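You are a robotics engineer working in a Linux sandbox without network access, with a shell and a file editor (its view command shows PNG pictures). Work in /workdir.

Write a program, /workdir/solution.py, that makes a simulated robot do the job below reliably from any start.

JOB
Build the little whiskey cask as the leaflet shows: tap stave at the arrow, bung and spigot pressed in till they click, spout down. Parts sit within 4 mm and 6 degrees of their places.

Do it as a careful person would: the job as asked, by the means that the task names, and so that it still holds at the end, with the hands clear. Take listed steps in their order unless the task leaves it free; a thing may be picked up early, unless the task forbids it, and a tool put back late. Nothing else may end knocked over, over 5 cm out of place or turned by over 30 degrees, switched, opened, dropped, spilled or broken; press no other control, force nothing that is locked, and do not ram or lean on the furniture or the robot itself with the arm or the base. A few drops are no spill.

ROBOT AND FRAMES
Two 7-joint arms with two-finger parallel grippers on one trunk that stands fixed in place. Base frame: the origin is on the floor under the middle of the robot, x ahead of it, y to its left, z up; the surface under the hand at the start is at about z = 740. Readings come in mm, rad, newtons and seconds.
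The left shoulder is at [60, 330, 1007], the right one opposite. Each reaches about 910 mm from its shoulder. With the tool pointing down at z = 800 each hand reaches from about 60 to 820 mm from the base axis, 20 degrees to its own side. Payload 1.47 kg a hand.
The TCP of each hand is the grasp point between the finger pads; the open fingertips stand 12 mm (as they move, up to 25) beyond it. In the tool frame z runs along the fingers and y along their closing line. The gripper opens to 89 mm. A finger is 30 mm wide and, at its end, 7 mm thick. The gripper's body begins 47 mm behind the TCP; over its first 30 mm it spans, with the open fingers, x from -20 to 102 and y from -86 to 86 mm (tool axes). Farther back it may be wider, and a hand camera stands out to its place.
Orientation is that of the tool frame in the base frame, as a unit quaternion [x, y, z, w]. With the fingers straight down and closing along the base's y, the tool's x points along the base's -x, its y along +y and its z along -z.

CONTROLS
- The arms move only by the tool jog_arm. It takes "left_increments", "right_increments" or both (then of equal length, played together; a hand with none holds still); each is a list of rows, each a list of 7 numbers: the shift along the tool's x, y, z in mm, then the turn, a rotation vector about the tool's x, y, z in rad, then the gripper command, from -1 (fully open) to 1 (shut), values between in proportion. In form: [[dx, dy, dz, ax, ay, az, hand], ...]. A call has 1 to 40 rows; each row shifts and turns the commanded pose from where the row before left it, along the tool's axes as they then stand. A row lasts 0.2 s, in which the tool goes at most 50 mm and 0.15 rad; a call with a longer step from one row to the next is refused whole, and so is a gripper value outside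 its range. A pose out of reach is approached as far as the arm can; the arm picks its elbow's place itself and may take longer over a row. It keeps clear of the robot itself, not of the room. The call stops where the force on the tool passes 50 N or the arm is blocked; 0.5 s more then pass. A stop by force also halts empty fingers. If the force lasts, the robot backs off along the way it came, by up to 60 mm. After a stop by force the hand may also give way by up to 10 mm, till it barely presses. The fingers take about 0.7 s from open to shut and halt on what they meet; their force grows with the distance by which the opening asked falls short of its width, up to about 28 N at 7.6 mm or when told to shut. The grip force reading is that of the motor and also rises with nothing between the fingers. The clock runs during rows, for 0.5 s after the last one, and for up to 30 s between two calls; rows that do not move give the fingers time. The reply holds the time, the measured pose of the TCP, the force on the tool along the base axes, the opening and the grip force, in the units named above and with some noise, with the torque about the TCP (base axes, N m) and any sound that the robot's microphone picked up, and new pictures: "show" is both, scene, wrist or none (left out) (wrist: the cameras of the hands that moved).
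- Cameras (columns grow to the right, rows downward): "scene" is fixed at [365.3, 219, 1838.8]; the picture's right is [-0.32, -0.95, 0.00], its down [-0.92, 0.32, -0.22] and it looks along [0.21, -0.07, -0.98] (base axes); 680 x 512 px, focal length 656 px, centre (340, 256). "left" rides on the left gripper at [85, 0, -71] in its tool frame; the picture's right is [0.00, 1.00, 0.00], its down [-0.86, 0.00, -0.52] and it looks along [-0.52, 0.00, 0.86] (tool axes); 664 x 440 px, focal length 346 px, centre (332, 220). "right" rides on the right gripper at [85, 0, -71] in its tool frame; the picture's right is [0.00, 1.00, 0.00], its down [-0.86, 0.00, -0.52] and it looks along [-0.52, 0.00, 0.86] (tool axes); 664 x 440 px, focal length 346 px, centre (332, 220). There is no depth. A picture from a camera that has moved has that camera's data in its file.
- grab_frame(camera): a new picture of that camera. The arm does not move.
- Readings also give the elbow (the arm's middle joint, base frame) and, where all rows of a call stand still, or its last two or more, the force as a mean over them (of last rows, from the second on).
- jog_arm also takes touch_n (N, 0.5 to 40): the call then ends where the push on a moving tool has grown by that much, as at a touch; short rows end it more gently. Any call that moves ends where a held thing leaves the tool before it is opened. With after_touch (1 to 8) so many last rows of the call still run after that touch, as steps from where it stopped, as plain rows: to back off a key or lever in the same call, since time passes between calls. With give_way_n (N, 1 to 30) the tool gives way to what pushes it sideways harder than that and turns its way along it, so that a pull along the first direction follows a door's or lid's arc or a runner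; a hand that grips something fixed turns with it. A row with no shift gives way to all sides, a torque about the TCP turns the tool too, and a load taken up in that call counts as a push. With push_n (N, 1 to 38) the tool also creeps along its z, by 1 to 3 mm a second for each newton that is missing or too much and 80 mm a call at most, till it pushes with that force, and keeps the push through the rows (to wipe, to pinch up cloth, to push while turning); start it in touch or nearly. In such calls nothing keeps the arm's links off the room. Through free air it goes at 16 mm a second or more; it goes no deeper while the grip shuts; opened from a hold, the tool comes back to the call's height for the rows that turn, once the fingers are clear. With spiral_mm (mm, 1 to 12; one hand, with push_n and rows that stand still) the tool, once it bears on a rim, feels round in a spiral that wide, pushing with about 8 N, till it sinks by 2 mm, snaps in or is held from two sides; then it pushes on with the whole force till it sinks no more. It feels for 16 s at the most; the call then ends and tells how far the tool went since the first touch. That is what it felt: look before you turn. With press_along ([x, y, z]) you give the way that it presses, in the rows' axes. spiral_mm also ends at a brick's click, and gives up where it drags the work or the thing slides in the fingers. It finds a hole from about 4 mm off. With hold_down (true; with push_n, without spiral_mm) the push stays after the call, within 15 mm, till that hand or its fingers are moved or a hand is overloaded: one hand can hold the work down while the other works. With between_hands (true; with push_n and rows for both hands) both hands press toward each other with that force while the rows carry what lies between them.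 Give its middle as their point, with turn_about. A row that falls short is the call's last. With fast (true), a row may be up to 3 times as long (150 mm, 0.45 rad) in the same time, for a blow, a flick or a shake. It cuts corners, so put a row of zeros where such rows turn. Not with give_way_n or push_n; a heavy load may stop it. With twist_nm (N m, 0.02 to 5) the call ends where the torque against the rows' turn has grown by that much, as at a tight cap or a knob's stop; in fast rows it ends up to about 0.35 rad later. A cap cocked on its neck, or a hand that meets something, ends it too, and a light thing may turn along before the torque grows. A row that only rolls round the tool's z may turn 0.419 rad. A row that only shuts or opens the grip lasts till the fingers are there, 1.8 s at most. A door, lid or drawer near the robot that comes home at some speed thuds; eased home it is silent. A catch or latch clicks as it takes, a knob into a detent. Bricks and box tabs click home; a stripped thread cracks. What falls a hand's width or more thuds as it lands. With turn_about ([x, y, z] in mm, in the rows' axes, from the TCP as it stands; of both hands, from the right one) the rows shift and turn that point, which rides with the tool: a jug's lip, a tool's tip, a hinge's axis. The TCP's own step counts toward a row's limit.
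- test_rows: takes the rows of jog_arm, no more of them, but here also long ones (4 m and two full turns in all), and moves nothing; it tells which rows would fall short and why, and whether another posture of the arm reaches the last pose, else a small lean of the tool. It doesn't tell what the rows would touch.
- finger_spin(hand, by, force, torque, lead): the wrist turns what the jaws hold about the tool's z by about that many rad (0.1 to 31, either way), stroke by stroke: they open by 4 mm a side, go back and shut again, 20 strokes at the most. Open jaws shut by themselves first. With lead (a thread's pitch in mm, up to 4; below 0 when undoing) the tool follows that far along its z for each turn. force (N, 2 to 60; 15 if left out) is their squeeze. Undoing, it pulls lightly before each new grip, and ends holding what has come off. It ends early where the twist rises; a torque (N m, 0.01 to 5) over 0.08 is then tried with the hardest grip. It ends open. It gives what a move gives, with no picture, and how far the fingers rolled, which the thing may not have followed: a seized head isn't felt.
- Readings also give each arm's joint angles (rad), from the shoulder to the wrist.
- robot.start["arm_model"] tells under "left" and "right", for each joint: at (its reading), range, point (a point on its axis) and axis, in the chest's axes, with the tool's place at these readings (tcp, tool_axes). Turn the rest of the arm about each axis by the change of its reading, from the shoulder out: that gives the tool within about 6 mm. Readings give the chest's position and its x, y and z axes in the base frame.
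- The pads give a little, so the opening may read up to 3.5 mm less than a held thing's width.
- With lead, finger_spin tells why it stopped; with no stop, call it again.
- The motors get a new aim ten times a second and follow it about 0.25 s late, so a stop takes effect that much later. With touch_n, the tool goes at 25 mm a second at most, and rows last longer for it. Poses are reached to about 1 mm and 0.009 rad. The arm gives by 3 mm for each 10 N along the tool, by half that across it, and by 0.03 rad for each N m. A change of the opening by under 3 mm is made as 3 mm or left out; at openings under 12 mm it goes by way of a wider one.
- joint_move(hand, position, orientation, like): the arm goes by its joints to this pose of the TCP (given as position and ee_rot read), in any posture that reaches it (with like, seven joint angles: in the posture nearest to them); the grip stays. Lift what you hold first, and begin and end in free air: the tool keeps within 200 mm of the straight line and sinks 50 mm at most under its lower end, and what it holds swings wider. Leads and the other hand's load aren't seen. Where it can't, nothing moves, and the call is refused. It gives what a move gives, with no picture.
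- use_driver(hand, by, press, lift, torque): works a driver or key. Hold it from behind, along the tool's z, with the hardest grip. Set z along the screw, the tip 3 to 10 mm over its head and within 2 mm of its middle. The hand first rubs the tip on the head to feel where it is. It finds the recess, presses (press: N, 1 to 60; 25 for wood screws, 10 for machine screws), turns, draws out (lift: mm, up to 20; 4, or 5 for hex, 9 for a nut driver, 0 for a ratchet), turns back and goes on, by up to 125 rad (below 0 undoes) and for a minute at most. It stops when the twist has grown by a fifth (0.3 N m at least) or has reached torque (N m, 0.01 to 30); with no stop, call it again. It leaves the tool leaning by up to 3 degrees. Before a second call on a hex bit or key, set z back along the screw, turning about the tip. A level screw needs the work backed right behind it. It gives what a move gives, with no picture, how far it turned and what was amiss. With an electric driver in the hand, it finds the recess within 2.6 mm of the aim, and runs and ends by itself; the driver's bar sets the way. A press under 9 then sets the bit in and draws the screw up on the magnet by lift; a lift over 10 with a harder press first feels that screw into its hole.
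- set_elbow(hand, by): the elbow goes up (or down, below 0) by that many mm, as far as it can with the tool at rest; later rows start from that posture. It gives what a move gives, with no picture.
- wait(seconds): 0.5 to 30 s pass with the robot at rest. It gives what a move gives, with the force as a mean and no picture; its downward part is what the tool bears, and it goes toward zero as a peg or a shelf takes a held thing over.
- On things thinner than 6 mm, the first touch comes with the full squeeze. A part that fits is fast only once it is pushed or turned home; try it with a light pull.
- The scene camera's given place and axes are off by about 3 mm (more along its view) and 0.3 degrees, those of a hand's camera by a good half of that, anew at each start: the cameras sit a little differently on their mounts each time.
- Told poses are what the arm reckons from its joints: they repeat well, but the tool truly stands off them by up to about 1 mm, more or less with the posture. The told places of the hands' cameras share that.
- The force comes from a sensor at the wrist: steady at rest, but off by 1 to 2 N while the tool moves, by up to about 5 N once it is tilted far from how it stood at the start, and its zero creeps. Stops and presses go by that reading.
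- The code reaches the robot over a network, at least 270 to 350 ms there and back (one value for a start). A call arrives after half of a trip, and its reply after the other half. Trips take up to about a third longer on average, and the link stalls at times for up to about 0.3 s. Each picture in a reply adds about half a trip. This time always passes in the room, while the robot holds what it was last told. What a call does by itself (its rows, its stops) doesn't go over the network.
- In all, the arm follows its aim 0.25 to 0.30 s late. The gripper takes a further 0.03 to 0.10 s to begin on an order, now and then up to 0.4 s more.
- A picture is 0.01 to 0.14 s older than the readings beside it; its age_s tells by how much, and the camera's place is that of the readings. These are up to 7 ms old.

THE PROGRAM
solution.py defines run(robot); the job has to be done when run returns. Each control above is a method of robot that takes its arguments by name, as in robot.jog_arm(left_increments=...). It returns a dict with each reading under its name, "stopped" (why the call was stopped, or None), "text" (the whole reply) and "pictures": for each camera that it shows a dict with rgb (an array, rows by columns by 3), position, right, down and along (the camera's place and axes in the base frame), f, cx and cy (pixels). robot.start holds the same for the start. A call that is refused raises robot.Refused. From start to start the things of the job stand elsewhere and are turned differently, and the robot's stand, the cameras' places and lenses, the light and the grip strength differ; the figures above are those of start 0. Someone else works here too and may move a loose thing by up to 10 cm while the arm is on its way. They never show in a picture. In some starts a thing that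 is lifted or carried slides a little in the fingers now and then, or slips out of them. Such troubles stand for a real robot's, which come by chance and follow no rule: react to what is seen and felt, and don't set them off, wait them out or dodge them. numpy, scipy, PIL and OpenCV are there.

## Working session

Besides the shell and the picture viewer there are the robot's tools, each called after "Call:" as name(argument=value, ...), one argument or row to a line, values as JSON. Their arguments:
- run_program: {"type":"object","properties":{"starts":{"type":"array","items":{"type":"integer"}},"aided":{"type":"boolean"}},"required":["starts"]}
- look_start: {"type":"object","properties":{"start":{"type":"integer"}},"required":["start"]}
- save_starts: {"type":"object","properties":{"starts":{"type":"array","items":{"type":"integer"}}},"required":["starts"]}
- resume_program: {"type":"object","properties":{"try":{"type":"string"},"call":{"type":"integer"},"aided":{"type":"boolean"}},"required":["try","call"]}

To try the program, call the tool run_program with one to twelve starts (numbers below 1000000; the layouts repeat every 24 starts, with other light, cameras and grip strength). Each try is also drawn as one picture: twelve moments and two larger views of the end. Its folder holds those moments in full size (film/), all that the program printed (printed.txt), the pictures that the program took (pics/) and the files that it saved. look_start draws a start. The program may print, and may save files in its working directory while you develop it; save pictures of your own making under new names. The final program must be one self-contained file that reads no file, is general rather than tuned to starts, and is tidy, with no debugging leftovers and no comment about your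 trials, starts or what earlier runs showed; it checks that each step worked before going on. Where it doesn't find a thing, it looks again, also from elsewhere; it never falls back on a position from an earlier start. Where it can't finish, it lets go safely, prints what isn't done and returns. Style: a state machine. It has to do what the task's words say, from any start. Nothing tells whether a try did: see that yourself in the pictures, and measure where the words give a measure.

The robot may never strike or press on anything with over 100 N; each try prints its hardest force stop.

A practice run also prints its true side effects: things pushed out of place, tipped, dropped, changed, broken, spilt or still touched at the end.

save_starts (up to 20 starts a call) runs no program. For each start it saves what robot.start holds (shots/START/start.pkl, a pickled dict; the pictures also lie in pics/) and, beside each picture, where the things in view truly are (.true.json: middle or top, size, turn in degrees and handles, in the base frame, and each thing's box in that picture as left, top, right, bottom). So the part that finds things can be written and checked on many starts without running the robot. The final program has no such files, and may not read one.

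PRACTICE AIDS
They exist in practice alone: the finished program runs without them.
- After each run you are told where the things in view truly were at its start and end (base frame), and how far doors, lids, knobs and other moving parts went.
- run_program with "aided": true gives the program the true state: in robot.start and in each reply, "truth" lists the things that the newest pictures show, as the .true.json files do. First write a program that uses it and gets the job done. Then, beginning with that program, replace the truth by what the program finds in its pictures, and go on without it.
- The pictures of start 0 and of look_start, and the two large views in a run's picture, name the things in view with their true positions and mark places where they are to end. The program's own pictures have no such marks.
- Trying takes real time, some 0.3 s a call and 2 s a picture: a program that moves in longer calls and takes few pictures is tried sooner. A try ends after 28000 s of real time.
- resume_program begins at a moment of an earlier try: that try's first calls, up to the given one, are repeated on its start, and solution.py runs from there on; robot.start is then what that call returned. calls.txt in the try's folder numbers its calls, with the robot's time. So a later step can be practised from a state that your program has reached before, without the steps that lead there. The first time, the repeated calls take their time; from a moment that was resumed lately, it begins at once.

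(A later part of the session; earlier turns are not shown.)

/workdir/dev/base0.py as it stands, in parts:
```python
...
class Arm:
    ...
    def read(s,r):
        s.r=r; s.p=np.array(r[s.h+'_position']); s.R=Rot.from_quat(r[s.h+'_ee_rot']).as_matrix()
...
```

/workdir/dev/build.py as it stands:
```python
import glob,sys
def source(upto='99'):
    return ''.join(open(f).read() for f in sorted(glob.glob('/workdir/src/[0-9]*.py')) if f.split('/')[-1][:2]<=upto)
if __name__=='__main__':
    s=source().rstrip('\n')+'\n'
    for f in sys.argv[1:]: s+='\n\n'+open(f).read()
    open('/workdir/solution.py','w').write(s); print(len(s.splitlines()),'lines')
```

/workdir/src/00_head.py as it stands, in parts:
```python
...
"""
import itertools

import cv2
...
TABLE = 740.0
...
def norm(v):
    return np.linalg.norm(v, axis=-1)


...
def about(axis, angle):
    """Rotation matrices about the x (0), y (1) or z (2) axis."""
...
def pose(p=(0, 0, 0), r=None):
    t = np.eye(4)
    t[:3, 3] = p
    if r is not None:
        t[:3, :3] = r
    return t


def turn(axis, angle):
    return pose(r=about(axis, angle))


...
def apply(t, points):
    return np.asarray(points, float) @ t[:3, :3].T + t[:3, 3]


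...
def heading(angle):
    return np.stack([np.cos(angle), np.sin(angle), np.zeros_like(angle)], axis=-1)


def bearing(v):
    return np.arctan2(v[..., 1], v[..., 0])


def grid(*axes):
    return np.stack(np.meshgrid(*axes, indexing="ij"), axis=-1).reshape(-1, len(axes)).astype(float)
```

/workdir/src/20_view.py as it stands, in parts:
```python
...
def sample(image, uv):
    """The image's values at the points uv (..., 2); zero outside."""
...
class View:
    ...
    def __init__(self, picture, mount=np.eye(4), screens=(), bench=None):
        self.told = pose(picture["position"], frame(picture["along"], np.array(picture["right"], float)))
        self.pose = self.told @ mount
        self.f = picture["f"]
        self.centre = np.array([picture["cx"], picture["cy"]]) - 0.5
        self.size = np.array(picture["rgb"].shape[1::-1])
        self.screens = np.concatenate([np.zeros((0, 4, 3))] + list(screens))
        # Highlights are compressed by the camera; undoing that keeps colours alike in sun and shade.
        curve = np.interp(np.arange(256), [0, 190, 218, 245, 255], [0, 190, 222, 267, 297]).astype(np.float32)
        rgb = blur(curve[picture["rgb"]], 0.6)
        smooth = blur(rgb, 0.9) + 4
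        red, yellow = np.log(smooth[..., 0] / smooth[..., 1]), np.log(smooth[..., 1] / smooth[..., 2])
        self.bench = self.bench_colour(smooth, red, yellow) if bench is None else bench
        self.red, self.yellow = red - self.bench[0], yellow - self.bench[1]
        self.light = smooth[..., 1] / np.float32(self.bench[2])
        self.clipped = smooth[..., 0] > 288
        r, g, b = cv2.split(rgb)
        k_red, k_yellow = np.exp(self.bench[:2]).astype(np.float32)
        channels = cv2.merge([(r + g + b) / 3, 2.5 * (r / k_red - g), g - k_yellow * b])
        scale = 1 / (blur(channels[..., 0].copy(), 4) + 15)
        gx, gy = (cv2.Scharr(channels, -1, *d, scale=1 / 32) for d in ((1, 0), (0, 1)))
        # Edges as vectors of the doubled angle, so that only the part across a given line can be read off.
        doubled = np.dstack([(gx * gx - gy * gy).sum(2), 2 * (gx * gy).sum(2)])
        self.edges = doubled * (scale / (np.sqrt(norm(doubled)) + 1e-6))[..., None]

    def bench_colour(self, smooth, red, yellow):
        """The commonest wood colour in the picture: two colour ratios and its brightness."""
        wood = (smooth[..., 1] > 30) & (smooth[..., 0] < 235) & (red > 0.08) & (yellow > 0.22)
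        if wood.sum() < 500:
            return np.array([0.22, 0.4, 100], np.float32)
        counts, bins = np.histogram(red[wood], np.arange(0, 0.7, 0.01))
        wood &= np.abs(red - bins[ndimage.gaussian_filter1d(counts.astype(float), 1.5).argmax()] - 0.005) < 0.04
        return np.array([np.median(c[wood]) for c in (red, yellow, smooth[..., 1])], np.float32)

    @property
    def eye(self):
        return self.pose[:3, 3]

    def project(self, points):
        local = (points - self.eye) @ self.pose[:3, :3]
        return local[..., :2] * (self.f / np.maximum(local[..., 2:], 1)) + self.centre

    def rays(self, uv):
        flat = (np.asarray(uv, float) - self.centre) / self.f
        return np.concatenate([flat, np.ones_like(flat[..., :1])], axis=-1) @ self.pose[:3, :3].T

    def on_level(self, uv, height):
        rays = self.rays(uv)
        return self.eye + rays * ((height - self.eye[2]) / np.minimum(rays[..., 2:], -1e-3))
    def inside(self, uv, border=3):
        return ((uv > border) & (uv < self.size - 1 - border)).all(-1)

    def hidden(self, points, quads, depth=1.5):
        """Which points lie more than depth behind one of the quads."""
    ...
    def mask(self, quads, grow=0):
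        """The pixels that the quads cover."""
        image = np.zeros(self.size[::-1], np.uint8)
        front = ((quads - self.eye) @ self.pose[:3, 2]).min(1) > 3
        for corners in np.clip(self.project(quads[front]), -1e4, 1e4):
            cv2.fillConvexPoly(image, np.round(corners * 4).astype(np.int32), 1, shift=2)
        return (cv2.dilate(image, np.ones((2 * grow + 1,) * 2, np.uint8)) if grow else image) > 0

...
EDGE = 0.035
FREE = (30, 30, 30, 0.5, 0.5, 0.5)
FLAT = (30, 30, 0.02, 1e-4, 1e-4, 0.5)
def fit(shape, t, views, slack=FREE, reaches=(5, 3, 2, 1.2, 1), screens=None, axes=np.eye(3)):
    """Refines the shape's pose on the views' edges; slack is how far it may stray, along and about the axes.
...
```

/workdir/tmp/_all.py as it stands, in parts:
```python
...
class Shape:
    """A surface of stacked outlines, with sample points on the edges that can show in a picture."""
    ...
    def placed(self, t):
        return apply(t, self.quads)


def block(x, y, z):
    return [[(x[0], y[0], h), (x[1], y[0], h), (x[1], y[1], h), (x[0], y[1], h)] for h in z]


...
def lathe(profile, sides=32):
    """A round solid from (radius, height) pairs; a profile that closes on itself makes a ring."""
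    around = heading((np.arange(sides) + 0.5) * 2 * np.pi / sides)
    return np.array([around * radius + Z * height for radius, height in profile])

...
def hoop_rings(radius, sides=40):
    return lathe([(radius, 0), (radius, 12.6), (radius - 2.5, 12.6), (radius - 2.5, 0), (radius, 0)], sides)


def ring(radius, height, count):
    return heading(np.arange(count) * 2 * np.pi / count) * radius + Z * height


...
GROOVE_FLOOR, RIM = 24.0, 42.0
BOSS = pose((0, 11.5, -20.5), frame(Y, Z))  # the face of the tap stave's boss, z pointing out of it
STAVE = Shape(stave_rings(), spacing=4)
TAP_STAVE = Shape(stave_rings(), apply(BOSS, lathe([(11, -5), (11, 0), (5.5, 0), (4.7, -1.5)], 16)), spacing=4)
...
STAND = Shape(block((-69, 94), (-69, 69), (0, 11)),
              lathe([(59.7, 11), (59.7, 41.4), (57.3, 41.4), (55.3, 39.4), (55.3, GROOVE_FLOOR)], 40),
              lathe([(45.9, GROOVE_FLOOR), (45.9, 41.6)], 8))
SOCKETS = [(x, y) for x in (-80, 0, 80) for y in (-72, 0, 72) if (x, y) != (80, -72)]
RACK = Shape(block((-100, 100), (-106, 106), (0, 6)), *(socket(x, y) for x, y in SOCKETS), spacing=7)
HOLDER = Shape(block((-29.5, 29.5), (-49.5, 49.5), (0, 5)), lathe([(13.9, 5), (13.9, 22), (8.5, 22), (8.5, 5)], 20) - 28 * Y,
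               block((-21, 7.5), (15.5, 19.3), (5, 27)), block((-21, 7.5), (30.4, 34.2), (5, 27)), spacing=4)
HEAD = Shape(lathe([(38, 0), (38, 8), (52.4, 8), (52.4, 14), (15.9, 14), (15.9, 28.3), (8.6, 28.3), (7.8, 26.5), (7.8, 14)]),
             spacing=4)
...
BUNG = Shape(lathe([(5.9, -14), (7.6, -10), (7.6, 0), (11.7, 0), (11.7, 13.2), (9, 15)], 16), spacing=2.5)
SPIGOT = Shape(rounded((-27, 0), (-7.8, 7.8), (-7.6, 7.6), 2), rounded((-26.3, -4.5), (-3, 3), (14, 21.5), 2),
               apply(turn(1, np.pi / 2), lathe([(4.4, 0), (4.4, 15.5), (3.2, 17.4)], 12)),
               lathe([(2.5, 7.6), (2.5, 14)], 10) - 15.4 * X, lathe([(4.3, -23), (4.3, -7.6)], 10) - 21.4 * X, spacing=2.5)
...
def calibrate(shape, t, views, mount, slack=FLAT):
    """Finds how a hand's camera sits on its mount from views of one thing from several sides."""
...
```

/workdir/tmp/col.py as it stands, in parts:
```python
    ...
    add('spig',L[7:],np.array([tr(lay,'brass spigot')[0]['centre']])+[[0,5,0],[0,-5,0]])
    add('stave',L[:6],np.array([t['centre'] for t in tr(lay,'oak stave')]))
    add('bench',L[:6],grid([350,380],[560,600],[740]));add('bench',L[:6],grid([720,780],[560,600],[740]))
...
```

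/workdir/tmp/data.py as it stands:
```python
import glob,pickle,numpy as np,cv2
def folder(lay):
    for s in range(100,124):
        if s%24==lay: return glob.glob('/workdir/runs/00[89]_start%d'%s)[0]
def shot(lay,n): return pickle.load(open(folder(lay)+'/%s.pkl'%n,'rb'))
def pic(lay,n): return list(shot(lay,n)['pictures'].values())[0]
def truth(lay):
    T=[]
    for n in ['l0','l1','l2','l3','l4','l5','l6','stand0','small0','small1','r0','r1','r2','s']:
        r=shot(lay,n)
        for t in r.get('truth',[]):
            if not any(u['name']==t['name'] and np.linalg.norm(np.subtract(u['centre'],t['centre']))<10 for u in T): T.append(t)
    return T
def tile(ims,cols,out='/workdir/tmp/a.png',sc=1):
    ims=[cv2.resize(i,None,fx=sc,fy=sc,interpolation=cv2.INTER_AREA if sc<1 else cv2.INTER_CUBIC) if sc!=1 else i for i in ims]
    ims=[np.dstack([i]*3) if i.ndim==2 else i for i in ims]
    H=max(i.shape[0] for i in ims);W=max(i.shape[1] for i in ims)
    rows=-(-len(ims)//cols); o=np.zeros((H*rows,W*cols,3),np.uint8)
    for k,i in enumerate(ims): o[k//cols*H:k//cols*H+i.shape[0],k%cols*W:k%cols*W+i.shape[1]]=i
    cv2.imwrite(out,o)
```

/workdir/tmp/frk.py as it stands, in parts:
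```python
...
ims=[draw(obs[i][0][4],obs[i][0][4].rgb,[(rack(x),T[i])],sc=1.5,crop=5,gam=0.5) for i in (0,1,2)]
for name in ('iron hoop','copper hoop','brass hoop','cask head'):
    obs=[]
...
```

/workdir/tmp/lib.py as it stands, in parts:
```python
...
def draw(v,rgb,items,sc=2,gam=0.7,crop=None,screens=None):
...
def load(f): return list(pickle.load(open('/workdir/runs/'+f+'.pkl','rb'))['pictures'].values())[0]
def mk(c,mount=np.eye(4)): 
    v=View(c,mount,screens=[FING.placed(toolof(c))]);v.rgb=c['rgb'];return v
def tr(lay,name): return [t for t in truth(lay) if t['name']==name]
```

```bash
cd /workdir; python3 - <<'EOF'
s=open('src/20_view.py').read()
s=s.replace('''        self.edges = doubled * (scale / (np.sqrt(norm(doubled)) + 1e-6))[..., None]
''','''        self.edges = doubled * (scale / (np.sqrt(norm(doubled)) + 1e-6))[..., None]
        self.open = (~self.mask(self.screens, 3)).astype(np.float32)
        self.misfits = {}

    def misfit(self, colour):
        """How much each pixel speaks against the colour: ranges of redness, yellowness and brightness."""
        if colour not in self.misfits:
            match = 1
            for image, (low, high), soft in zip((self.red, self.yellow, self.light), colour, (0.05, 0.07, 0.2)):
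                match = match * np.clip(0.5 + np.minimum(image - low, high - image) / soft, 0, 1)
            self.misfits[colour] = np.where(self.clipped, np.minimum(1 - match, 0.4), 1 - match) * self.open
        return self.misfits[colour]

    @functools.cached_property
    def nearness(self):
        """For eight directions, how near each pixel is to an edge of that direction; stacked into one image."""
        planes = []
        for angle in np.arange(8) * np.pi / 4:
            strength = np.maximum(0, -self.edges @ heading(angle)[:2].astype(np.float32)) ** 2
            plane = strength / (strength + (1.3 * EDGE) ** 2)
            for _ in range(5):
                plane = np.maximum(plane, 0.82 * cv2.dilate(plane, np.ones((3, 3), np.uint8)))
            planes.append((255 * plane * self.open).astype(np.uint8))
        return np.concatenate(planes)
''')
s=s.replace('''        local = (points - self.eye) @ self.pose[:3, :3]
        return local[..., :2] * (self.f / np.maximum(local[..., 2:], 1)) + self.centre
''','''        local = (points - self.eye.astype(points.dtype)) @ self.pose[:3, :3].astype(points.dtype)
        return local[..., :2] * (self.f / np.maximum(local[..., 2:], 1)) + self.centre
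''')
s=s.replace('''self.f = picture["f"]
        self.centre = np.array([picture["cx"], picture["cy"]]) - 0.5''','''self.f = float(picture["f"])
        self.centre = np.array([picture["cx"], picture["cy"]], np.float32) - 0.5''')
open('src/20_view.py','w').write(s)
s=open('src/00_head.py').read().replace('import itertools\n','import functools\nimport itertools\n');open('src/00_head.py','w').write(s)
EOF
cat > src/30_find.py <<'EOF'
# ---------------------------------------------------------------- finding things

ANY = (-9, 9)
OAK = ((0.055, 0.5), (-0.08, 9), ANY)
PALE_OAK = ((0.035, 0.25), (-0.1, 0.25), ANY)
GREY = ((-9, -0.06), (-9, -0.15), (-9, 1.6))
UMBER = ((-0.11, 0.14), (-9, -0.07), (-9, 1.6))
WHITE = ((-9, -0.06), (-9, -0.15), (0.75, 9))
IRON = ((-9, 0.08), (-9, 0.15), (-9, 0.75))
COPPER = ((0.15, 9), (0.03, 9), ANY)
BRASS = ((-0.1, 0.3), (0.22, 9), ANY)
WALNUT = ((0.04, 0.4), (-9, -0.02), ANY)
SAME = np.eye(4)


class Kind:
    """What a thing looks like: its shape, a rough outline for searching, and points of its core with their colour.

    rests are the poses in which it stands on the bench; a loose thing may also lie any other way.
    """

    def __init__(self, name, shape, rough, colour, core, rests=(SAME,), flips=(SAME,), loose=True, cell=4.0):
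        self.name, self.shape, self.rough, self.colour = name, shape, rough, colour
        self.core, self.rests, self.flips = np.array(core, np.float32), np.array(rests), flips
        self.loose, self.cell = loose, cell
        self.slack = FREE if loose else FLAT
        self.box = np.array([shape.corners.min(0), shape.corners.max(0)])
        self.size = norm(self.box[1] - self.box[0])


class Thing:
    """A thing of a kind at a pose, with the share of its edges that the pictures bore out."""

    def __init__(self, kind, t, score=0.0):
        self.kind, self.pose, self.score = kind, t, score

    @property
    def middle(self):
        return apply(self.pose, self.kind.box.mean(0))

    @property
    def quads(self):
        return self.kind.shape.placed(self.pose)

    @property
    def core(self):
        return apply(self.pose, self.kind.core)

    @property
    def tilt(self):
        return np.arccos(np.clip(self.pose[2, 2], -1, 1))


def quads_of(things):
    return np.concatenate([np.zeros((0, 4, 3))] + [thing.quads for thing in things])


def hoop_kind(name, radius, colour):
    return Kind(name, Shape(hoop_rings(radius), spacing=7), Shape(hoop_rings(radius, 16), spacing=25), colour,
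                ring(radius - 1.2, 6.3, 12), flips=(SAME,), cell=3.0)


def stave_kind(name, shape):
    return Kind(name, shape, Shape(block((-20.5, 20.5), (-7.5, 3.5), (-62.5, 62.5)), spacing=18), OAK,
                grid((-13, 13), [-2], (-54, 54, 0, -27, 27)),
                rests=[pose(8.5 * Z, about(0, np.pi / 2)), pose(6 * Z, about(0, -np.pi / 2)), pose(65 * Z)],
                flips=(SAME, turn(1, np.pi), pose(-4 * Y) @ turn(2, np.pi), pose(-4 * Y) @ turn(0, np.pi)))


KINDS = {kind.name: kind for kind in (
    Kind("stand", STAND, Shape(block((-69, 94), (-69, 69), (10, 11)), lathe([(45.9, 41), (45.9, 41.6)], 8), spacing=16), GREY,
         np.r_[grid((-60, 60, 84), (-58, 58), [11]), ring(55, 38, 6)], loose=False, cell=6.0),
    Kind("rack", RACK, Shape(block((-100, 100), (-106, 106), (5, 6)),
                             *(block((x - 11, x + 11), (y - 26, y + 26), (20, 21)) for x, y in SOCKETS), spacing=30), UMBER,
         grid((-88, 88, -40, 40), (-94, 94, -30, 30), [6]), flips=[turn(2, k * np.pi / 2) for k in range(4)], loose=False, cell=6.0),
    Kind("holder", HOLDER, Shape(block((-29.5, 29.5), (-49.5, 49.5), (4, 5)), lathe([(8.5, 21), (8.5, 22)], 8) - 28 * Y, spacing=10),
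         UMBER, grid((-23, 23), (-43, 43, 0), [5]), flips=(SAME, turn(2, np.pi)), loose=False),
    stave_kind("oak stave", STAVE),
    stave_kind("tap stave", TAP_STAVE),
    hoop_kind("iron hoop", 60.5, IRON),
    hoop_kind("copper hoop", 57.8, COPPER),
    hoop_kind("brass hoop", 55.2, BRASS),
    Kind("head", HEAD, Shape(lathe([(52.4, 9), (52.4, 14), (15.9, 14), (15.9, 28.3), (8, 28.3), (8, 25)], 12), spacing=27), PALE_OAK,
         np.r_[ring(43, 12, 8), ring(12, 25, 3)]),
    Kind("bung", BUNG, Shape(lathe([(7.4, -13.5), (7.4, 0), (11.7, 0), (11.7, 14)], 8), spacing=7), WALNUT,
         np.r_[ring(7, 7, 4), [(0, 0, -9), (0, 0, 0)]],
         rests=[pose(11.7 * Z, about(0, np.pi / 2)), pose(15 * Z, about(0, np.pi)), pose(22 * Z)],
         flips=(SAME, turn(0, np.pi)), cell=2.5),
    Kind("spigot", SPIGOT, Shape(block((-27, 0), (-7.3, 7.3), (-7.2, 7.2)), block((0, 17), (-3.6, 3.6), (-3.6, 3.6)),
                                 block((-26, -5), (-2.7, 2.7), (14, 21)), spacing=7), BRASS,
         [(-22, 0, 0), (12, 0, 0), (-5, 4, -2), (-5, -4, -2), (-20, 4, -2), (-20, -4, -2)],
         rests=[pose(35 * Z), pose(7.8 * Z, about(0, np.pi / 2)), pose(7.8 * Z, about(0, -np.pi / 2))],
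         flips=[turn(0, k * np.pi / 2) for k in range(4)], cell=2.5),
)}


class Hull:
    """The cells of a box that have the kind's colour in all views that show them."""

    def __init__(self, kind, views, low, high, known=()):
        self.low, self.cell = np.asarray(low, np.float32), kind.cell
        self.count = np.ceil((np.asarray(high) - low) / self.cell).astype(int) + 1
        index = np.indices(self.count, np.int16).reshape(3, -1).T
        doubt, seen = np.zeros((2, len(index)), np.float32)
        for v in views:
            misfit = cv2.erode(v.misfit(kind.colour), np.ones((3, 3), np.uint8))
            values = sample(cv2.merge([misfit, v.open]), v.project(self.low + index * np.float32(self.cell)))
            keep = doubt + values[:, 0] < 2.5
            index, doubt, seen = index[keep], (doubt + values[:, 0])[keep], (seen + values[:, 1])[keep]
        self.values = np.zeros(self.count, np.float32)
        worth = np.exp(-doubt * 3 / np.clip(seen, 1, 4)) * (seen > min(2, len(views)) - 0.5)
        self.values[tuple(index.T)] = worth
        self.points = self.low + index[worth > 0.6] * np.float32(self.cell)
        self.explain(kind, views, known)

    def explain(self, kind, views, known):
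        """Keeps as points only the cells whose colour the known things don't account for in two views."""
        bare = np.zeros(len(self.points))
        for v in views:
            own = (v.misfit(kind.colour) < 0.3) & (v.open > 0) & ~v.mask(quads_of(known), 3)
            bare += sample(own.astype(np.float32), v.project(self.points))
        self.points = self.points[bare > min(2, len(views)) - 0.5]

    def at(self, points):
        index = np.round((points - self.low) / self.cell).astype(int)
        within = ((index >= 0) & (index < self.count)).all(-1)
        return self.values[tuple(np.clip(index, 0, self.count - 1).T)] * within


def seed_poses(kind, hull, random, count):
    """Random poses whose cores lie in the hull."""
    rests = kind.rests[random.integers(len(kind.rests), size=count)]
    r = about(2, random.uniform(-np.pi, np.pi, count)) @ rests[:, :3, :3]
    free = random.random(count) < 0.7 * kind.loose
    r[free] = Rotation.from_rotvec(random.normal(size=(free.sum(), 3)) * random.choice([0.15, 0.5, 1.5], (free.sum(), 1))
                                   ).as_matrix() @ r[free]
    r = r.astype(np.float32)
    p = hull.points[random.integers(len(hull.points), size=count)] + random.uniform(-0.5, 0.5, (count, 3)) * kind.cell
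    p -= np.einsum("nij,nj->ni", r, kind.core[random.integers(len(kind.core), size=count)])
    p[~free, 2] = TABLE + rests[~free, 2, 3]
    lack = np.zeros(count)
    for k, point in enumerate(kind.core):
        lack += 1 - hull.at(p + r @ point)
        keep = lack < 0.7 + (0.2 if kind.loose else 0.55) * k
        p, r, lack = p[keep], r[keep], lack[keep]
    return p.astype(np.float32), r, -lack


def merit(kind, p, r, views):
    """How well each of many poses matches the views, by rough outline and colour."""
    rough = kind.rough
    level = np.sum(rough.normals * rough.points, axis=2)[:, None]
    turned = r.transpose(0, 2, 1)
    points = p[:, None] + rough.points.astype(np.float32) @ turned
    ahead = points + rough.tangents.astype(np.float32) @ turned
    core = p[:, None] + kind.core @ turned
    edge, shown, misfit, seen = np.zeros((4, len(p)))
    for v in views:
        values = sample(cv2.merge([v.misfit(kind.colour), v.open]), v.project(core)).sum(1)
        misfit += values[:, 0]
        seen += values[:, 1]
        k = np.flatnonzero(values[:, 1] > 1)
        facing = np.einsum("nj,nji->ni", v.eye - p[k], r[k]) @ rough.normals.transpose(0, 2, 1) > level
        i, j = np.nonzero((facing[0] != facing[1]) & rough.convex)
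        uv = v.project(points[k[i], j])
        along = v.project(ahead[k[i], j]) - uv
        weights = rough.weights[j] * sample(v.open, uv) * norm(along)
        uv[:, 1] += v.size[1] * (np.round(bearing(along) * 8 / np.pi) % 8)
        edge += np.bincount(k[i], weights * sample(v.nearness, uv) / 255, len(p))
        shown += np.bincount(k[i], weights, len(p))
    sunk = np.maximum(0, TABLE - 3 - points[..., 2].min(1))
    return edge / (shown + 10) - 0.8 * (misfit + 1) / (seen + 1) - 0.03 * sunk


def best_apart(p, scores, cell, each, most):
    """The indices of the best scores, with at most so many in each cell of space."""
    order = np.argsort(-scores)
    keys = np.floor(p[order] / cell).astype(np.int64) @ (1, 4099, 4099 ** 2)
    by_cell = np.argsort(keys, kind="stable")
    rank = np.empty(len(p), int)
    rank[by_cell] = np.arange(len(p)) - np.searchsorted(keys[by_cell], keys[by_cell])
    return order[rank < each][:most]


def likely_poses(kind, views, hull, random, most):
    """The poses that a random search and some hill climbing leave over, best first."""
    count = int(np.clip(len(hull.points) * 100, 6e4, 5e5))
    p, r, scores = seed_poses(kind, hull, random, count)
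    if not len(p):
        return []
    k = best_apart(p, scores, kind.size / 10, 40, 8000)
    p, r, scores = p[k], r[k], merit(kind, p[k], r[k], views)
    freedom = np.array([1, 1, 1, 1, 1, 1] if kind.loose else [1, 1, 0, 0, 0, 1])
    for reach, kept in zip((4, 4, 3, 3, 2, 2, 1.5, 1.5, 1, 1), (300, 200, 150, 120, 100, 80, 70, 60, 60, 60)):
        k = best_apart(p, scores, kind.size / 8, 4, kept)
        p, r, scores = p[k], r[k], scores[k]
        steps = random.normal(size=(len(p), 14, 6)) * freedom * (random.random((len(p), 14, 6)) < 0.5)
        steps *= reach * min(1, kind.size / 70) * np.r_[1, 1, 1, [3 / kind.size] * 3]
        steps[:, 0] = 0
        p = (p[:, None] + steps[..., :3]).reshape(-1, 3).astype(np.float32)
        r = (Rotation.from_rotvec(steps[..., 3:].reshape(-1, 3)).as_matrix() @ np.repeat(r, 14, 0)).astype(np.float32)
        scores = merit(kind, p, r, views)
        k = scores.reshape(-1, 14).argmax(1) + 14 * np.arange(len(p) // 14)
        p, r, scores = p[k], r[k], scores[k]
    poses = []
    for k in np.argsort(-scores):
        t = pose(p[k], Rotation.from_matrix(r[k]).as_matrix())
        if len(poses) < most and all(gap(kind, t, other) > kind.size / 15 for other in poses):
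            poses.append(t)
    return poses


def gap(kind, a, b):
    """How far the kind's core at one pose is from its core at another, whichever way round."""
    return norm(apply(a, kind.core)[:, None] - apply(b, kind.core)).min(1).mean()


def tint_share(thing, views, screens):
    """The share of the thing's core that shows its colour where nothing hides it."""
    misfit = seen = 0.0
    for v in views:
        uv = v.project(thing.core[~v.hidden(thing.core, screens)])
        misfit += sample(v.misfit(thing.kind.colour), uv).sum()
        seen += sample(v.open, uv).sum()
    return 1 - (misfit + 0.5) / (seen + 0.5)


def refined(kind, t, views, screens, flips=(SAME,)):
    """The thing at the best of the poses that fits from t and its flips reach; its score counts edges and colour."""
    views = [v for v in views if v.inside(v.project(apply(t, kind.core))).any()]
    best = Thing(kind, t)
    for flip in flips:
        fitted, share, total = fit(kind.shape, t @ flip, views, kind.slack, screens=screens)
        thing = Thing(kind, fitted)
        thing.score = share * total / (total + 15) * min(1, 1.15 * tint_share(thing, views, screens))
        if thing.score > best.score and apply(fitted, kind.shape.corners)[:, 2].min() > TABLE - 5:
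            best = thing
    return best


def overlap(a, b):
    """Whether two things would take up the same room."""
    return (norm(a.core[:, None] - b.core).min(1) < 9).sum() > 2 or norm(a.middle - b.middle) < 9


def find(kind, views, low, high, known=(), most=1, least=0.35):
    """Up to so many things of the kind in a box of space, besides the known things."""
    random = np.random.default_rng(len(known) + len(views))
    hull = Hull(kind, views, low, high, known)
    found, misses = [], 0
    while len(found) < most and misses < 2 and len(hull.points) > 3:
        others = list(known) + found
        tried = [refined(kind, t, views, quads_of(others)) for t in likely_poses(kind, views, hull, random, 4 + 2 * (most - len(found)))]
        before = len(found)
        tried.sort(key=lambda thing: -thing.score)
        for thing in tried:
            others = list(known) + found
            if len(found) == most or thing.score < 0.75 * max(least, tried[0].score):
                break
            if not any(overlap(thing, other) for other in others if other.kind.loose):
                thing = refined(kind, thing.pose, views, quads_of(others), kind.flips)
                if thing.score > least and not any(overlap(thing, other) for other in others if other.kind.loose):
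                    found.append(thing)
        misses += len(found) == before
        hull.explain(kind, views, list(known) + found)
    return found


EOF
cat > tmp/t1.py <<'EOF'
from lib import *
LO,HI=np.array([300,-420,740]),np.array([1000,640,0])
def box(h): return LO,np.r_[HI[:2],740+h]
for lay in map(int,sys.argv[1:]):
    t0=time.time();V=[mk(pic(lay,n)) for n in ('l0','l1','l2','l3','l4','l5','r0','r1','r2')];known=[];s='%2d views %.1f'%(lay,time.time()-t0)
    for name,tn,h in (('stand','cask stand',45),('rack','stave holder',10),('holder','tap holder',8),('head','cask head',32),('iron hoop',)*2+(14,),('copper hoop',)*2+(14,),('brass hoop',)*2+(14,),('spigot','brass spigot',50),('bung','bung',40)):
        t0=time.time();f=find(KINDS[name],V,*box(h),known,least=0.2);known+=f;r=tr(lay,tn)[0]
        s+=' |%s '%name[:4]+('%.2f %.0f'%(f[0].score,norm(f[0].middle-r['centre'])) if f else 'NONE')
        if f and name in('stand','rack','holder','spigot'): s+=' y%.0f'%((np.degrees(bearing(f[0].pose[:3,0]))-r['yaw']-(-90 if name=='stand' else 90)+180)%360-180)
        s+=' %.0fs'%(time.time()-t0)
    print(s,flush=True)
EOF
cd tmp; python3 t1.py 0 1 2
```

```text
 0 views 0.4 |stan 0.62 2 y-0 1s |rack 0.48 3 y-1 1s |hold 0.53 1 y0 1s |head 0.80 2 1s |iron 0.56 3 1s |copp 0.69 2 1s |bras 0.74 3 1s |spig 0.65 2 y-1 2s |bung 0.52 3 2s
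 1 views 0.3 |stan 0.67 3 y-0 2s |rack 0.38 3 y-0 1s |hold 0.57 3 y0 1s |head 0.80 4 1s |iron NONE 1s |copp 0.79 4 1s |bras NONE 0s |spig 0.62 4 y-0 2s |bung 0.63 3 1s
 2 views 0.3 |stan 0.55 1 y-0 1s |rack 0.32 2 y0 1s |hold 0.48 1 y0 1s |head 0.76 3 1s |iron 0.61 4 1s |copp 0.72 3 1s |bras NONE 0s |spig 0.47 1 y-3 2s |bung 0.59 5 2s
```

```bash
cd /workdir/tmp; export OMP_NUM_THREADS=1 OPENBLAS_NUM_THREADS=1; (python3 t1.py 3 4 5 6 7 8 9 10 11 12 13 > o1.txt &  sleep 1; python3 t1.py 14 15 16 17 18 19 20 21 22 23 > o2.txt; wait); cat o1.txt o2.txt | sed 's/ [0-9]*s//g; s/views [0-9.]*//'
```

```text
 3  |stan 0.56 1 y-0 |rack 0.58 1 y0 |hold 0.61 1 y0 |head 0.69 2 |iron 0.68 2 |copp 0.74 2 |bras NONE |spig 0.73 1 y0 |bung 0.61 2
 4  |stan 0.47 3 y-1 |rack 0.40 2 y0 |hold 0.40 4 y-1 |head 0.72 2 |iron NONE |copp 0.64 2 |bras NONE |spig 0.56 6 y1 |bung 0.40 4
 5  |stan 0.57 2 y0 |rack 0.26 1 y-0 |hold 0.50 2 y1 |head 0.75 4 |iron 0.66 4 |copp 0.70 4 |bras 0.72 4 |spig 0.63 2 y1 |bung 0.49 3
 6  |stan 0.51 2 y0 |rack 0.40 1 y0 |hold 0.51 3 y-0 |head 0.75 3 |iron 0.72 4 |copp 0.74 3 |bras NONE |spig 0.42 2 y-3 |bung 0.53 4
 7  |stan 0.53 4 y0 |rack 0.45 4 y-0 |hold 0.49 5 y-0 |head 0.77 3 |iron 0.62 2 |copp 0.63 2 |bras NONE |spig 0.58 4 y-1 |bung 0.53 3
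 8  |stan 0.50 4 y0 |rack 0.34 3 y-0 |hold 0.57 4 y-0 |head 0.78 2 |iron 0.74 2 |copp 0.77 2 |bras NONE |spig 0.61 4 y0 |bung 0.55 5
 9  |stan 0.75 2 y-0 |rack 0.47 2 y0 |hold 0.65 2 y0 |head 0.78 2 |iron 0.76 2 |copp 0.83 2 |bras NONE |spig 0.74 3 y1 |bung 0.73 2
10  |stan 0.70 1 y-0 |rack 0.51 2 y0 |hold 0.61 2 y-0 |head 0.70 3 |iron 0.79 2 |copp 0.78 2 |bras NONE |spig 0.55 2 y1 |bung 0.68 2
11  |stan 0.63 3 y0 |rack 0.44 4 y0 |hold 0.50 4 y0 |head 0.77 3 |iron 0.65 4 |copp 0.69 3 |bras NONE |spig 0.66 5 y0 |bung 0.60 4
12  |stan 0.60 2 y0 |rack 0.38 1 y0 |hold 0.57 1 y0 |head 0.81 4 |iron NONE |copp 0.63 2 |bras 0.78 4 |spig 0.60 4 y1 |bung 0.47 1
13  |stan 0.52 3 y-0 |rack 0.47 2 y-0 |hold 0.53 3 y0 |head 0.70 4 |iron 0.65 4 |copp 0.74 4 |bras NONE |spig 0.54 6 y1 |bung 0.54 4
14  |stan 0.50 1 y0 |rack 0.30 2 y0 |hold 0.41 2 y-0 |head 0.68 4 |iron 0.61 5 |copp 0.58 3 |bras NONE |spig 0.61 4 y1 |bung 0.52 6
15  |stan 0.54 3 y-1 |rack 0.50 1 y-0 |hold 0.46 2 y1 |head 0.70 3 |iron 0.62 4 |copp 0.62 7 |bras NONE |spig 0.55 6 y2 |bung 0.52 6
16  |stan 0.67 3 y0 |rack 0.36 2 y0 |hold 0.60 4 y0 |head 0.77 3 |iron 0.46 239 |copp 0.72 3 |bras 0.76 3 |spig 0.50 3 y1 |bung NONE
17  |stan 0.61 3 y0 |rack 0.44 2 y-0 |hold 0.50 3 y1 |head 0.76 5 |iron 0.70 4 |copp 0.73 4 |bras 0.74 4 |spig 0.53 3 y2 |bung 0.53 3
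18  |stan 0.49 2 y0 |rack 0.41 2 y0 |hold 0.46 2 y0 |head 0.76 2 |iron 0.59 4 |copp 0.65 6 |bras NONE |spig 0.63 6 y-1 |bung 0.60 5
19  |stan 0.70 1 y-0 |rack 0.32 2 y-0 |hold 0.56 2 y-0 |head 0.73 2 |iron NONE |copp 0.71 2 |bras NONE |spig 0.67 2 y-1 |bung NONE
20  |stan 0.64 3 y-0 |rack 0.56 3 y-0 |hold 0.60 3 y0 |head 0.73 4 |iron 0.71 4 |copp 0.70 4 |bras NONE |spig 0.75 4 y1 |bung 0.64 4
21  |stan 0.58 4 y0 |rack 0.52 4 y-0 |hold 0.51 4 y-0 |head 0.71 4 |iron 0.67 4 |copp 0.73 4 |bras NONE |spig 0.63 4 y1 |bung 0.55 5
22  |stan 0.59 1 y0 |rack 0.34 1 y-0 |hold 0.53 1 y-0 |head 0.74 3 |iron 0.60 2 |copp 0.74 3 |bras NONE |spig 0.58 2 y-0 |bung 0.52 1
23  |stan 0.60 1 y-0 |rack 0.44 1 y-0 |hold 0.46 1 y-0 |head 0.77 2 |iron NONE |copp 0.68 3 |bras NONE |spig 0.41 1 y3 |bung 0.53 3
```

```bash
cd /workdir; python3 - <<'EOF'
s=open('src/30_find.py').read()
s=s.replace("np.r_[ring(7, 7, 4), [(0, 0, -9), (0, 0, 0)]],","np.r_[ring(8, 4, 3), ring(-8, 10, 3)],").replace("flips=(SAME, turn(0, np.pi)), cell=2.5)","flips=(SAME, turn(0, np.pi), pose(14 * Z) @ turn(0, np.pi)), cell=2.5)")
s=s.replace("ring(radius - 1.2, 6.3, 12), flips=(SAME,), cell=3.0)","ring(radius - 1.2, 6.3, 12), cell=3.0)")
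open('src/30_find.py','w').write(s)
EOF
cat > tmp/t2.py <<'EOF'
from lib import *
import os
LO,HI=np.array([300,-120,740]),np.array([1000,640,0])
def box(h): return LO,np.r_[HI[:2],740+h]
def setup(lay):
    f='k%d.pkl'%lay
    P=[pic(lay,n) for n in ('l0','l1','l2','l3','l4','l5','l6','stand0','stand1','small0','small1')];V=[mk(p) for p in P]
    if not os.path.exists(f):
        known=[]
        for name,h in (('stand',45),('rack',10),('holder',8),('spigot',50),('bung',40)):
            known+=find(KINDS[name],V,*box(h),known,least=0.2)
            if name=='stand': known[0].pose,mount=calibrate(STAND,known[0].pose,V,np.eye(4))
        pickle.dump((mount,[(k.kind.name,k.pose) for k in known]),open(f,'wb'))
    mount,K=pickle.load(open(f,'rb'))
    for v in V: v.pose=v.told@mount
    return V,[Thing(KINDS[n],t) for n,t in K]
if __name__=='__main__':
  for lay in map(int,sys.argv[1:]):
    V,known=setup(lay);t0=time.time();V=V[:7]
    F=find(KINDS['oak stave'],V,*box(135),known,most=8,least=0.2);T=tr(lay,'oak stave')+tr(lay,'tap stave');s='%2d %d/%d %.0fs'%(lay,len(F),len(T),time.time()-t0)
    for f in F:
        r=min(T,key=lambda r:norm(f.middle-r['centre']));d=norm(f.middle-r['centre']);dt=np.degrees(f.tilt)-(r['tilt'] if r['name']=='oak stave' else 0)
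        s+=' |%.2f %.0f t%.0f'%(f.score,d,r['tilt'] if r['name']=='oak stave' else -1)+('*%.0f'%dt if abs(dt)>4 else '')
        if r['name']=='oak stave':
            dy=(np.degrees(bearing(f.pose[:3,0]))-r['yaw']+180)%360-180
            if abs(dy)>5: s+='!y%.0f'%dy
    print(s,flush=True);pickle.dump([f.pose for f in F],open('s%d.pkl'%lay,'wb'))
EOF
cat > tmp/par.sh <<'EOF'
export OMP_NUM_THREADS=1 OPENBLAS_NUM_THREADS=1
python3 $1 0 1 2 3 4 5 6 7 8 9 10 11 > o1.txt 2>&1 &
sleep 1.5; python3 $1 12 13 14 15 16 17 18 19 20 21 22 23 > o2.txt 2>&1; wait; cat o1.txt o2.txt
EOF
cd tmp; bash par.sh t2.py
```

```text
 0 8/8 4s |0.69 1 t90!y-180 |0.68 1 t38!y179 |0.67 2 t0!y179 |0.73 2 t90!y-180 |0.71 2 t90!y-179 |0.64 2 t90!y-180 |0.66 2 t-1 |0.63 2 t10!y179
 1 7/8 6s |0.77 1 t90!y180 |0.73 2 t-1 |0.72 1 t91!y180 |0.75 1 t86!y-180 |0.79 1 t0!y180 |0.45 15 t86!y179 |0.50 0 t90
 2 8/8 5s |0.67 1 t0!y180 |0.64 2 t-1 |0.75 2 t99!y-180 |0.51 4 t0!y-173 |0.67 2 t90!y180 |0.69 1 t90!y-180 |0.69 2 t90!y180 |0.65 1 t91!y179
 3 7/8 6s |0.70 3 t90!y180 |0.67 3 t69!y180 |0.65 3 t85!y-180 |0.64 3 t90!y-180 |0.70 3 t0!y-180 |0.68 4 t-1 |0.70 3 t0!y-179
 4 4/8 4s |0.73 2 t90!y-180 |0.63 2 t90!y-180 |0.58 2 t90!y-179 |0.68 2 t0!y180
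 5 8/8 7s |0.76 2 t87!y-180 |0.79 3 t22!y-180 |0.74 2 t90!y180 |0.78 2 t78!y180 |0.70 2 t90!y-180 |0.74 3 t90!y-180 |0.70 3 t-1*6 |0.68 3 t9!y180
 6 6/8 4s |0.75 2 t0!y180 |0.74 1 t0!y180 |0.74 3 t-1 |0.76 2 t90!y180 |0.73 2 t90!y180 |0.50 7 t90!y179
 7 7/8 7s |0.69 1 t91!y-180 |0.68 1 t90!y180 |0.75 2 t106!y-180 |0.62 3 t-1*9 |0.74 1 t97!y-180 |0.67 1 t90!y180 |0.42 8 t85
 8 7/8 7s |0.63 1 t90!y180 |0.67 2 t0!y180 |0.60 2 t90!y180 |0.52 16 t90!y-180 |0.67 2 t0!y180 |0.67 3 t-1 |0.74 2 t84!y-180
 9 7/8 5s |0.72 1 t90!y-180 |0.75 2 t111!y-180 |0.77 1 t0!y180 |0.78 2 t72!y180 |0.76 1 t0!y180 |0.72 3 t-1 |0.71 1 t90!y180
10 8/8 4s |0.76 1 t0!y180 |0.74 1 t0!y180 |0.74 1 t90!y180 |0.72 3 t-1 |0.74 2 t90!y-180 |0.67 2 t90!y180 |0.76 1 t90!y-180 |0.41 6 t90*-7!y5
11 6/8 5s |0.74 2 t32!y179 |0.74 2 t-1*9 |0.68 2 t90!y180 |0.69 4 t92!y-180 |0.76 2 t90!y180 |0.72 2 t0!y180
12 6/8 5s |0.76 2 t-1 |0.77 1 t0!y-180 |0.75 0 t102!y-180 |0.76 1 t90!y180 |0.74 1 t87!y-180 |0.51 8 t90
13 7/8 6s |0.69 1 t-1 |0.69 2 t90!y-180 |0.68 1 t85!y-180 |0.78 2 t106!y180 |0.74 2 t103!y180 |0.71 2 t90!y180 |0.46 3 t90!y180
14 7/8 6s |0.69 4 t-1 |0.68 2 t0!y180 |0.70 2 t91!y-180 |0.68 3 t90!y180 |0.69 2 t90!y180 |0.72 2 t90!y-180 |0.71 2 t90!y-180
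15 8/8 4s |0.74 1 t0!y-180 |0.72 1 t0!y180 |0.72 2 t-1 |0.71 1 t0!y180 |0.69 1 t90!y180 |0.69 2 t90!y180 |0.71 2 t90!y-180 |0.48 9 t90
16 7/8 4s |0.76 2 t103!y-180 |0.71 1 t0!y180 |0.66 2 t90!y180 |0.77 2 t85!y-180 |0.69 1 t90!y180 |0.60 2 t94!y-180 |0.69 3 t-1
17 8/8 7s |0.75 1 t0!y-180 |0.74 1 t0!y-180 |0.69 2 t90!y-180 |0.73 2 t90!y-180 |0.51 6 t90!y180 |0.72 1 t90!y180 |0.63 1 t90!y-180 |0.71 1 t-1
18 8/8 8s |0.76 3 t-1 |0.70 1 t95!y-180 |0.70 2 t90!y-180 |0.68 1 t90!y-180 |0.71 2 t90!y-180 |0.74 1 t0!y-180 |0.59 2 t90 |0.45 11 t95*-7
19 8/8 4s |0.75 2 t59!y179 |0.71 2 t-1 |0.70 2 t90!y-180 |0.65 1 t85!y180 |0.71 1 t0!y180 |0.67 1 t91!y-180 |0.24 28 t59*104 |0.21 42 t59*108!y172
20 8/8 7s |0.75 3 t5!y-180 |0.69 3 t90!y180 |0.73 3 t0!y-179 |0.76 3 t90!y180 |0.56 4 t90!y180 |0.73 2 t90!y180 |0.20 46 t-1*79 |0.21 61 t90!y16
21 8/8 6s |0.76 2 t90!y180 |0.69 2 t90!y-180 |0.74 2 t91!y-180 |0.73 2 t-1 |0.74 2 t90!y180 |0.74 3 t90!y180 |0.74 2 t0!y-180 |0.51 31 t90*-29!y175
22 7/8 6s |0.66 2 t-1 |0.66 1 t102!y-180 |0.70 1 t90!y180 |0.53 2 t83!y-180 |0.69 1 t90!y180 |0.65 2 t75!y-180 |0.68 1 t0!y180
23 8/8 4s |0.71 3 t0!y180 |0.71 3 t102!y-180 |0.69 3 t0!y180 |0.71 3 t94!y-180 |0.71 3 t90!y179 |0.60 2 t0!y-180 |0.64 3 t98!y179 |0.67 5 t-1
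```

```bash
cd /workdir/tmp; cat > t3.py <<'EOF'
from t2 import *
ims=[]
for lay in map(int,sys.argv[1:]):
    V,known=setup(lay);F=pickle.load(open('s%d.pkl'%lay,'rb'));T=tr(lay,'oak stave')+tr(lay,'tap stave')
    for r in T:
        c=np.array(r['centre'])
        if min(norm(f[:3,3]-c) for f in F)>5:
            n=[v for v in V[:7] if v.inside(v.project(c),5) and sample(v.open,v.project(c))>.5]
            print(lay,c,r['tilt'],len(n),[round(float(sample(v.misfit(OAK),v.project(c))),1) for v in n])
            if len(n)>=2 and len(ims)<20:
              for v in n[:2]:
                u=v.project(c).astype(int);x0,y0=np.clip(u-90,0,v.size-180)
                ims.append(np.hstack([draw(v,v.rgb,[(STAVE,f) for f in F],sc=1,gam=.8)[y0:y0+180,x0:x0+180],np.dstack([255-(v.misfit(OAK)*255).astype(np.uint8)]*3)[y0:y0+180,x0:x0+180]]))
tile(ims,4)
EOF
python3 t3.py 4 6 11 12 19 20 1 3 7 8 9 13 14 16 22
```

```text
4 [400. 262. 749.] 85 1 [0.0]
4 [404. 187. 755.] 90 1 [0.0]
4 [493. 309. 754.] 90 5 [0.0, 0.0, 0.1, 1.0, 0.0]
4 [423. 366. 808.] 90 1 [0.0]
6 [419. 192. 748.] 90 2 [0.0, 0.0]
6 [655. 463. 748.] 90 6 [0.0, 0.0, 0.0, 0.0, 0.0, 0.0]
6 [730. 302. 754.] 90 7 [0.0, 0.0, 0.0, 0.0, 0.0, 0.0, 0.0]
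11 [452. 347. 802.] 0 1 [0.0]
11 [635. 379. 768.] 81 6 [0.0, 0.0, 0.0, 0.0, 0.0, 0.0]
12 [429. 243. 748.] 90 2 [0.0, 0.0]
12 [615. 304. 754.] 90 7 [0.0, 0.0, 0.0, 0.0, 0.0, 0.0, 0.0]
12 [693. 292. 754.] 90 6 [0.0, 0.0, 0.0, 0.0, 0.0, 0.0]
19 [643. 314. 769.] 95 7 [0.0, 0.0, 0.0, 0.0, 0.0, 0.0, 0.0]
19 [705. 277. 761.] 85 6 [0.0, 0.0, 0.0, 0.0, 0.0, 0.0]
20 [413. 434. 748.] 90 1 [0.0]
20 [452. 351. 808.] 90 1 [0.0]
1 [400. 252. 748.] 90 1 [0.0]
1 [670. 298. 768.] 97 6 [0.0, 0.0, 0.0, 0.0, 0.0, 0.0]
3 [376. 179. 748.] 90 1 [0.0]
7 [428. 312. 748.] 90 4 [0.0, 0.0, 0.0, 0.0]
7 [480. 199. 749.] 85 3 [0.0, 0.0, 0.0]
8 [432. 144. 748.] 90 3 [0.0, 0.0, 0.0]
8 [509. -16. 759.] 81 2 [0.0, 0.0]
9 [370. 273. 748.] 90 1 [0.0]
13 [618. 270. 808.] 0 6 [0.0, 0.0, 0.0, 0.0, 0.0, 0.0]
14 [382. 216. 748.] 90 1 [0.0]
16 [665. 268. 772.] 67 6 [0.0, 0.0, 0.0, 0.0, 0.0, 0.0]
22 [614. 406. 750.] 84 6 [0.0, 0.0, 0.0, 0.1, 0.0, 0.8]
```

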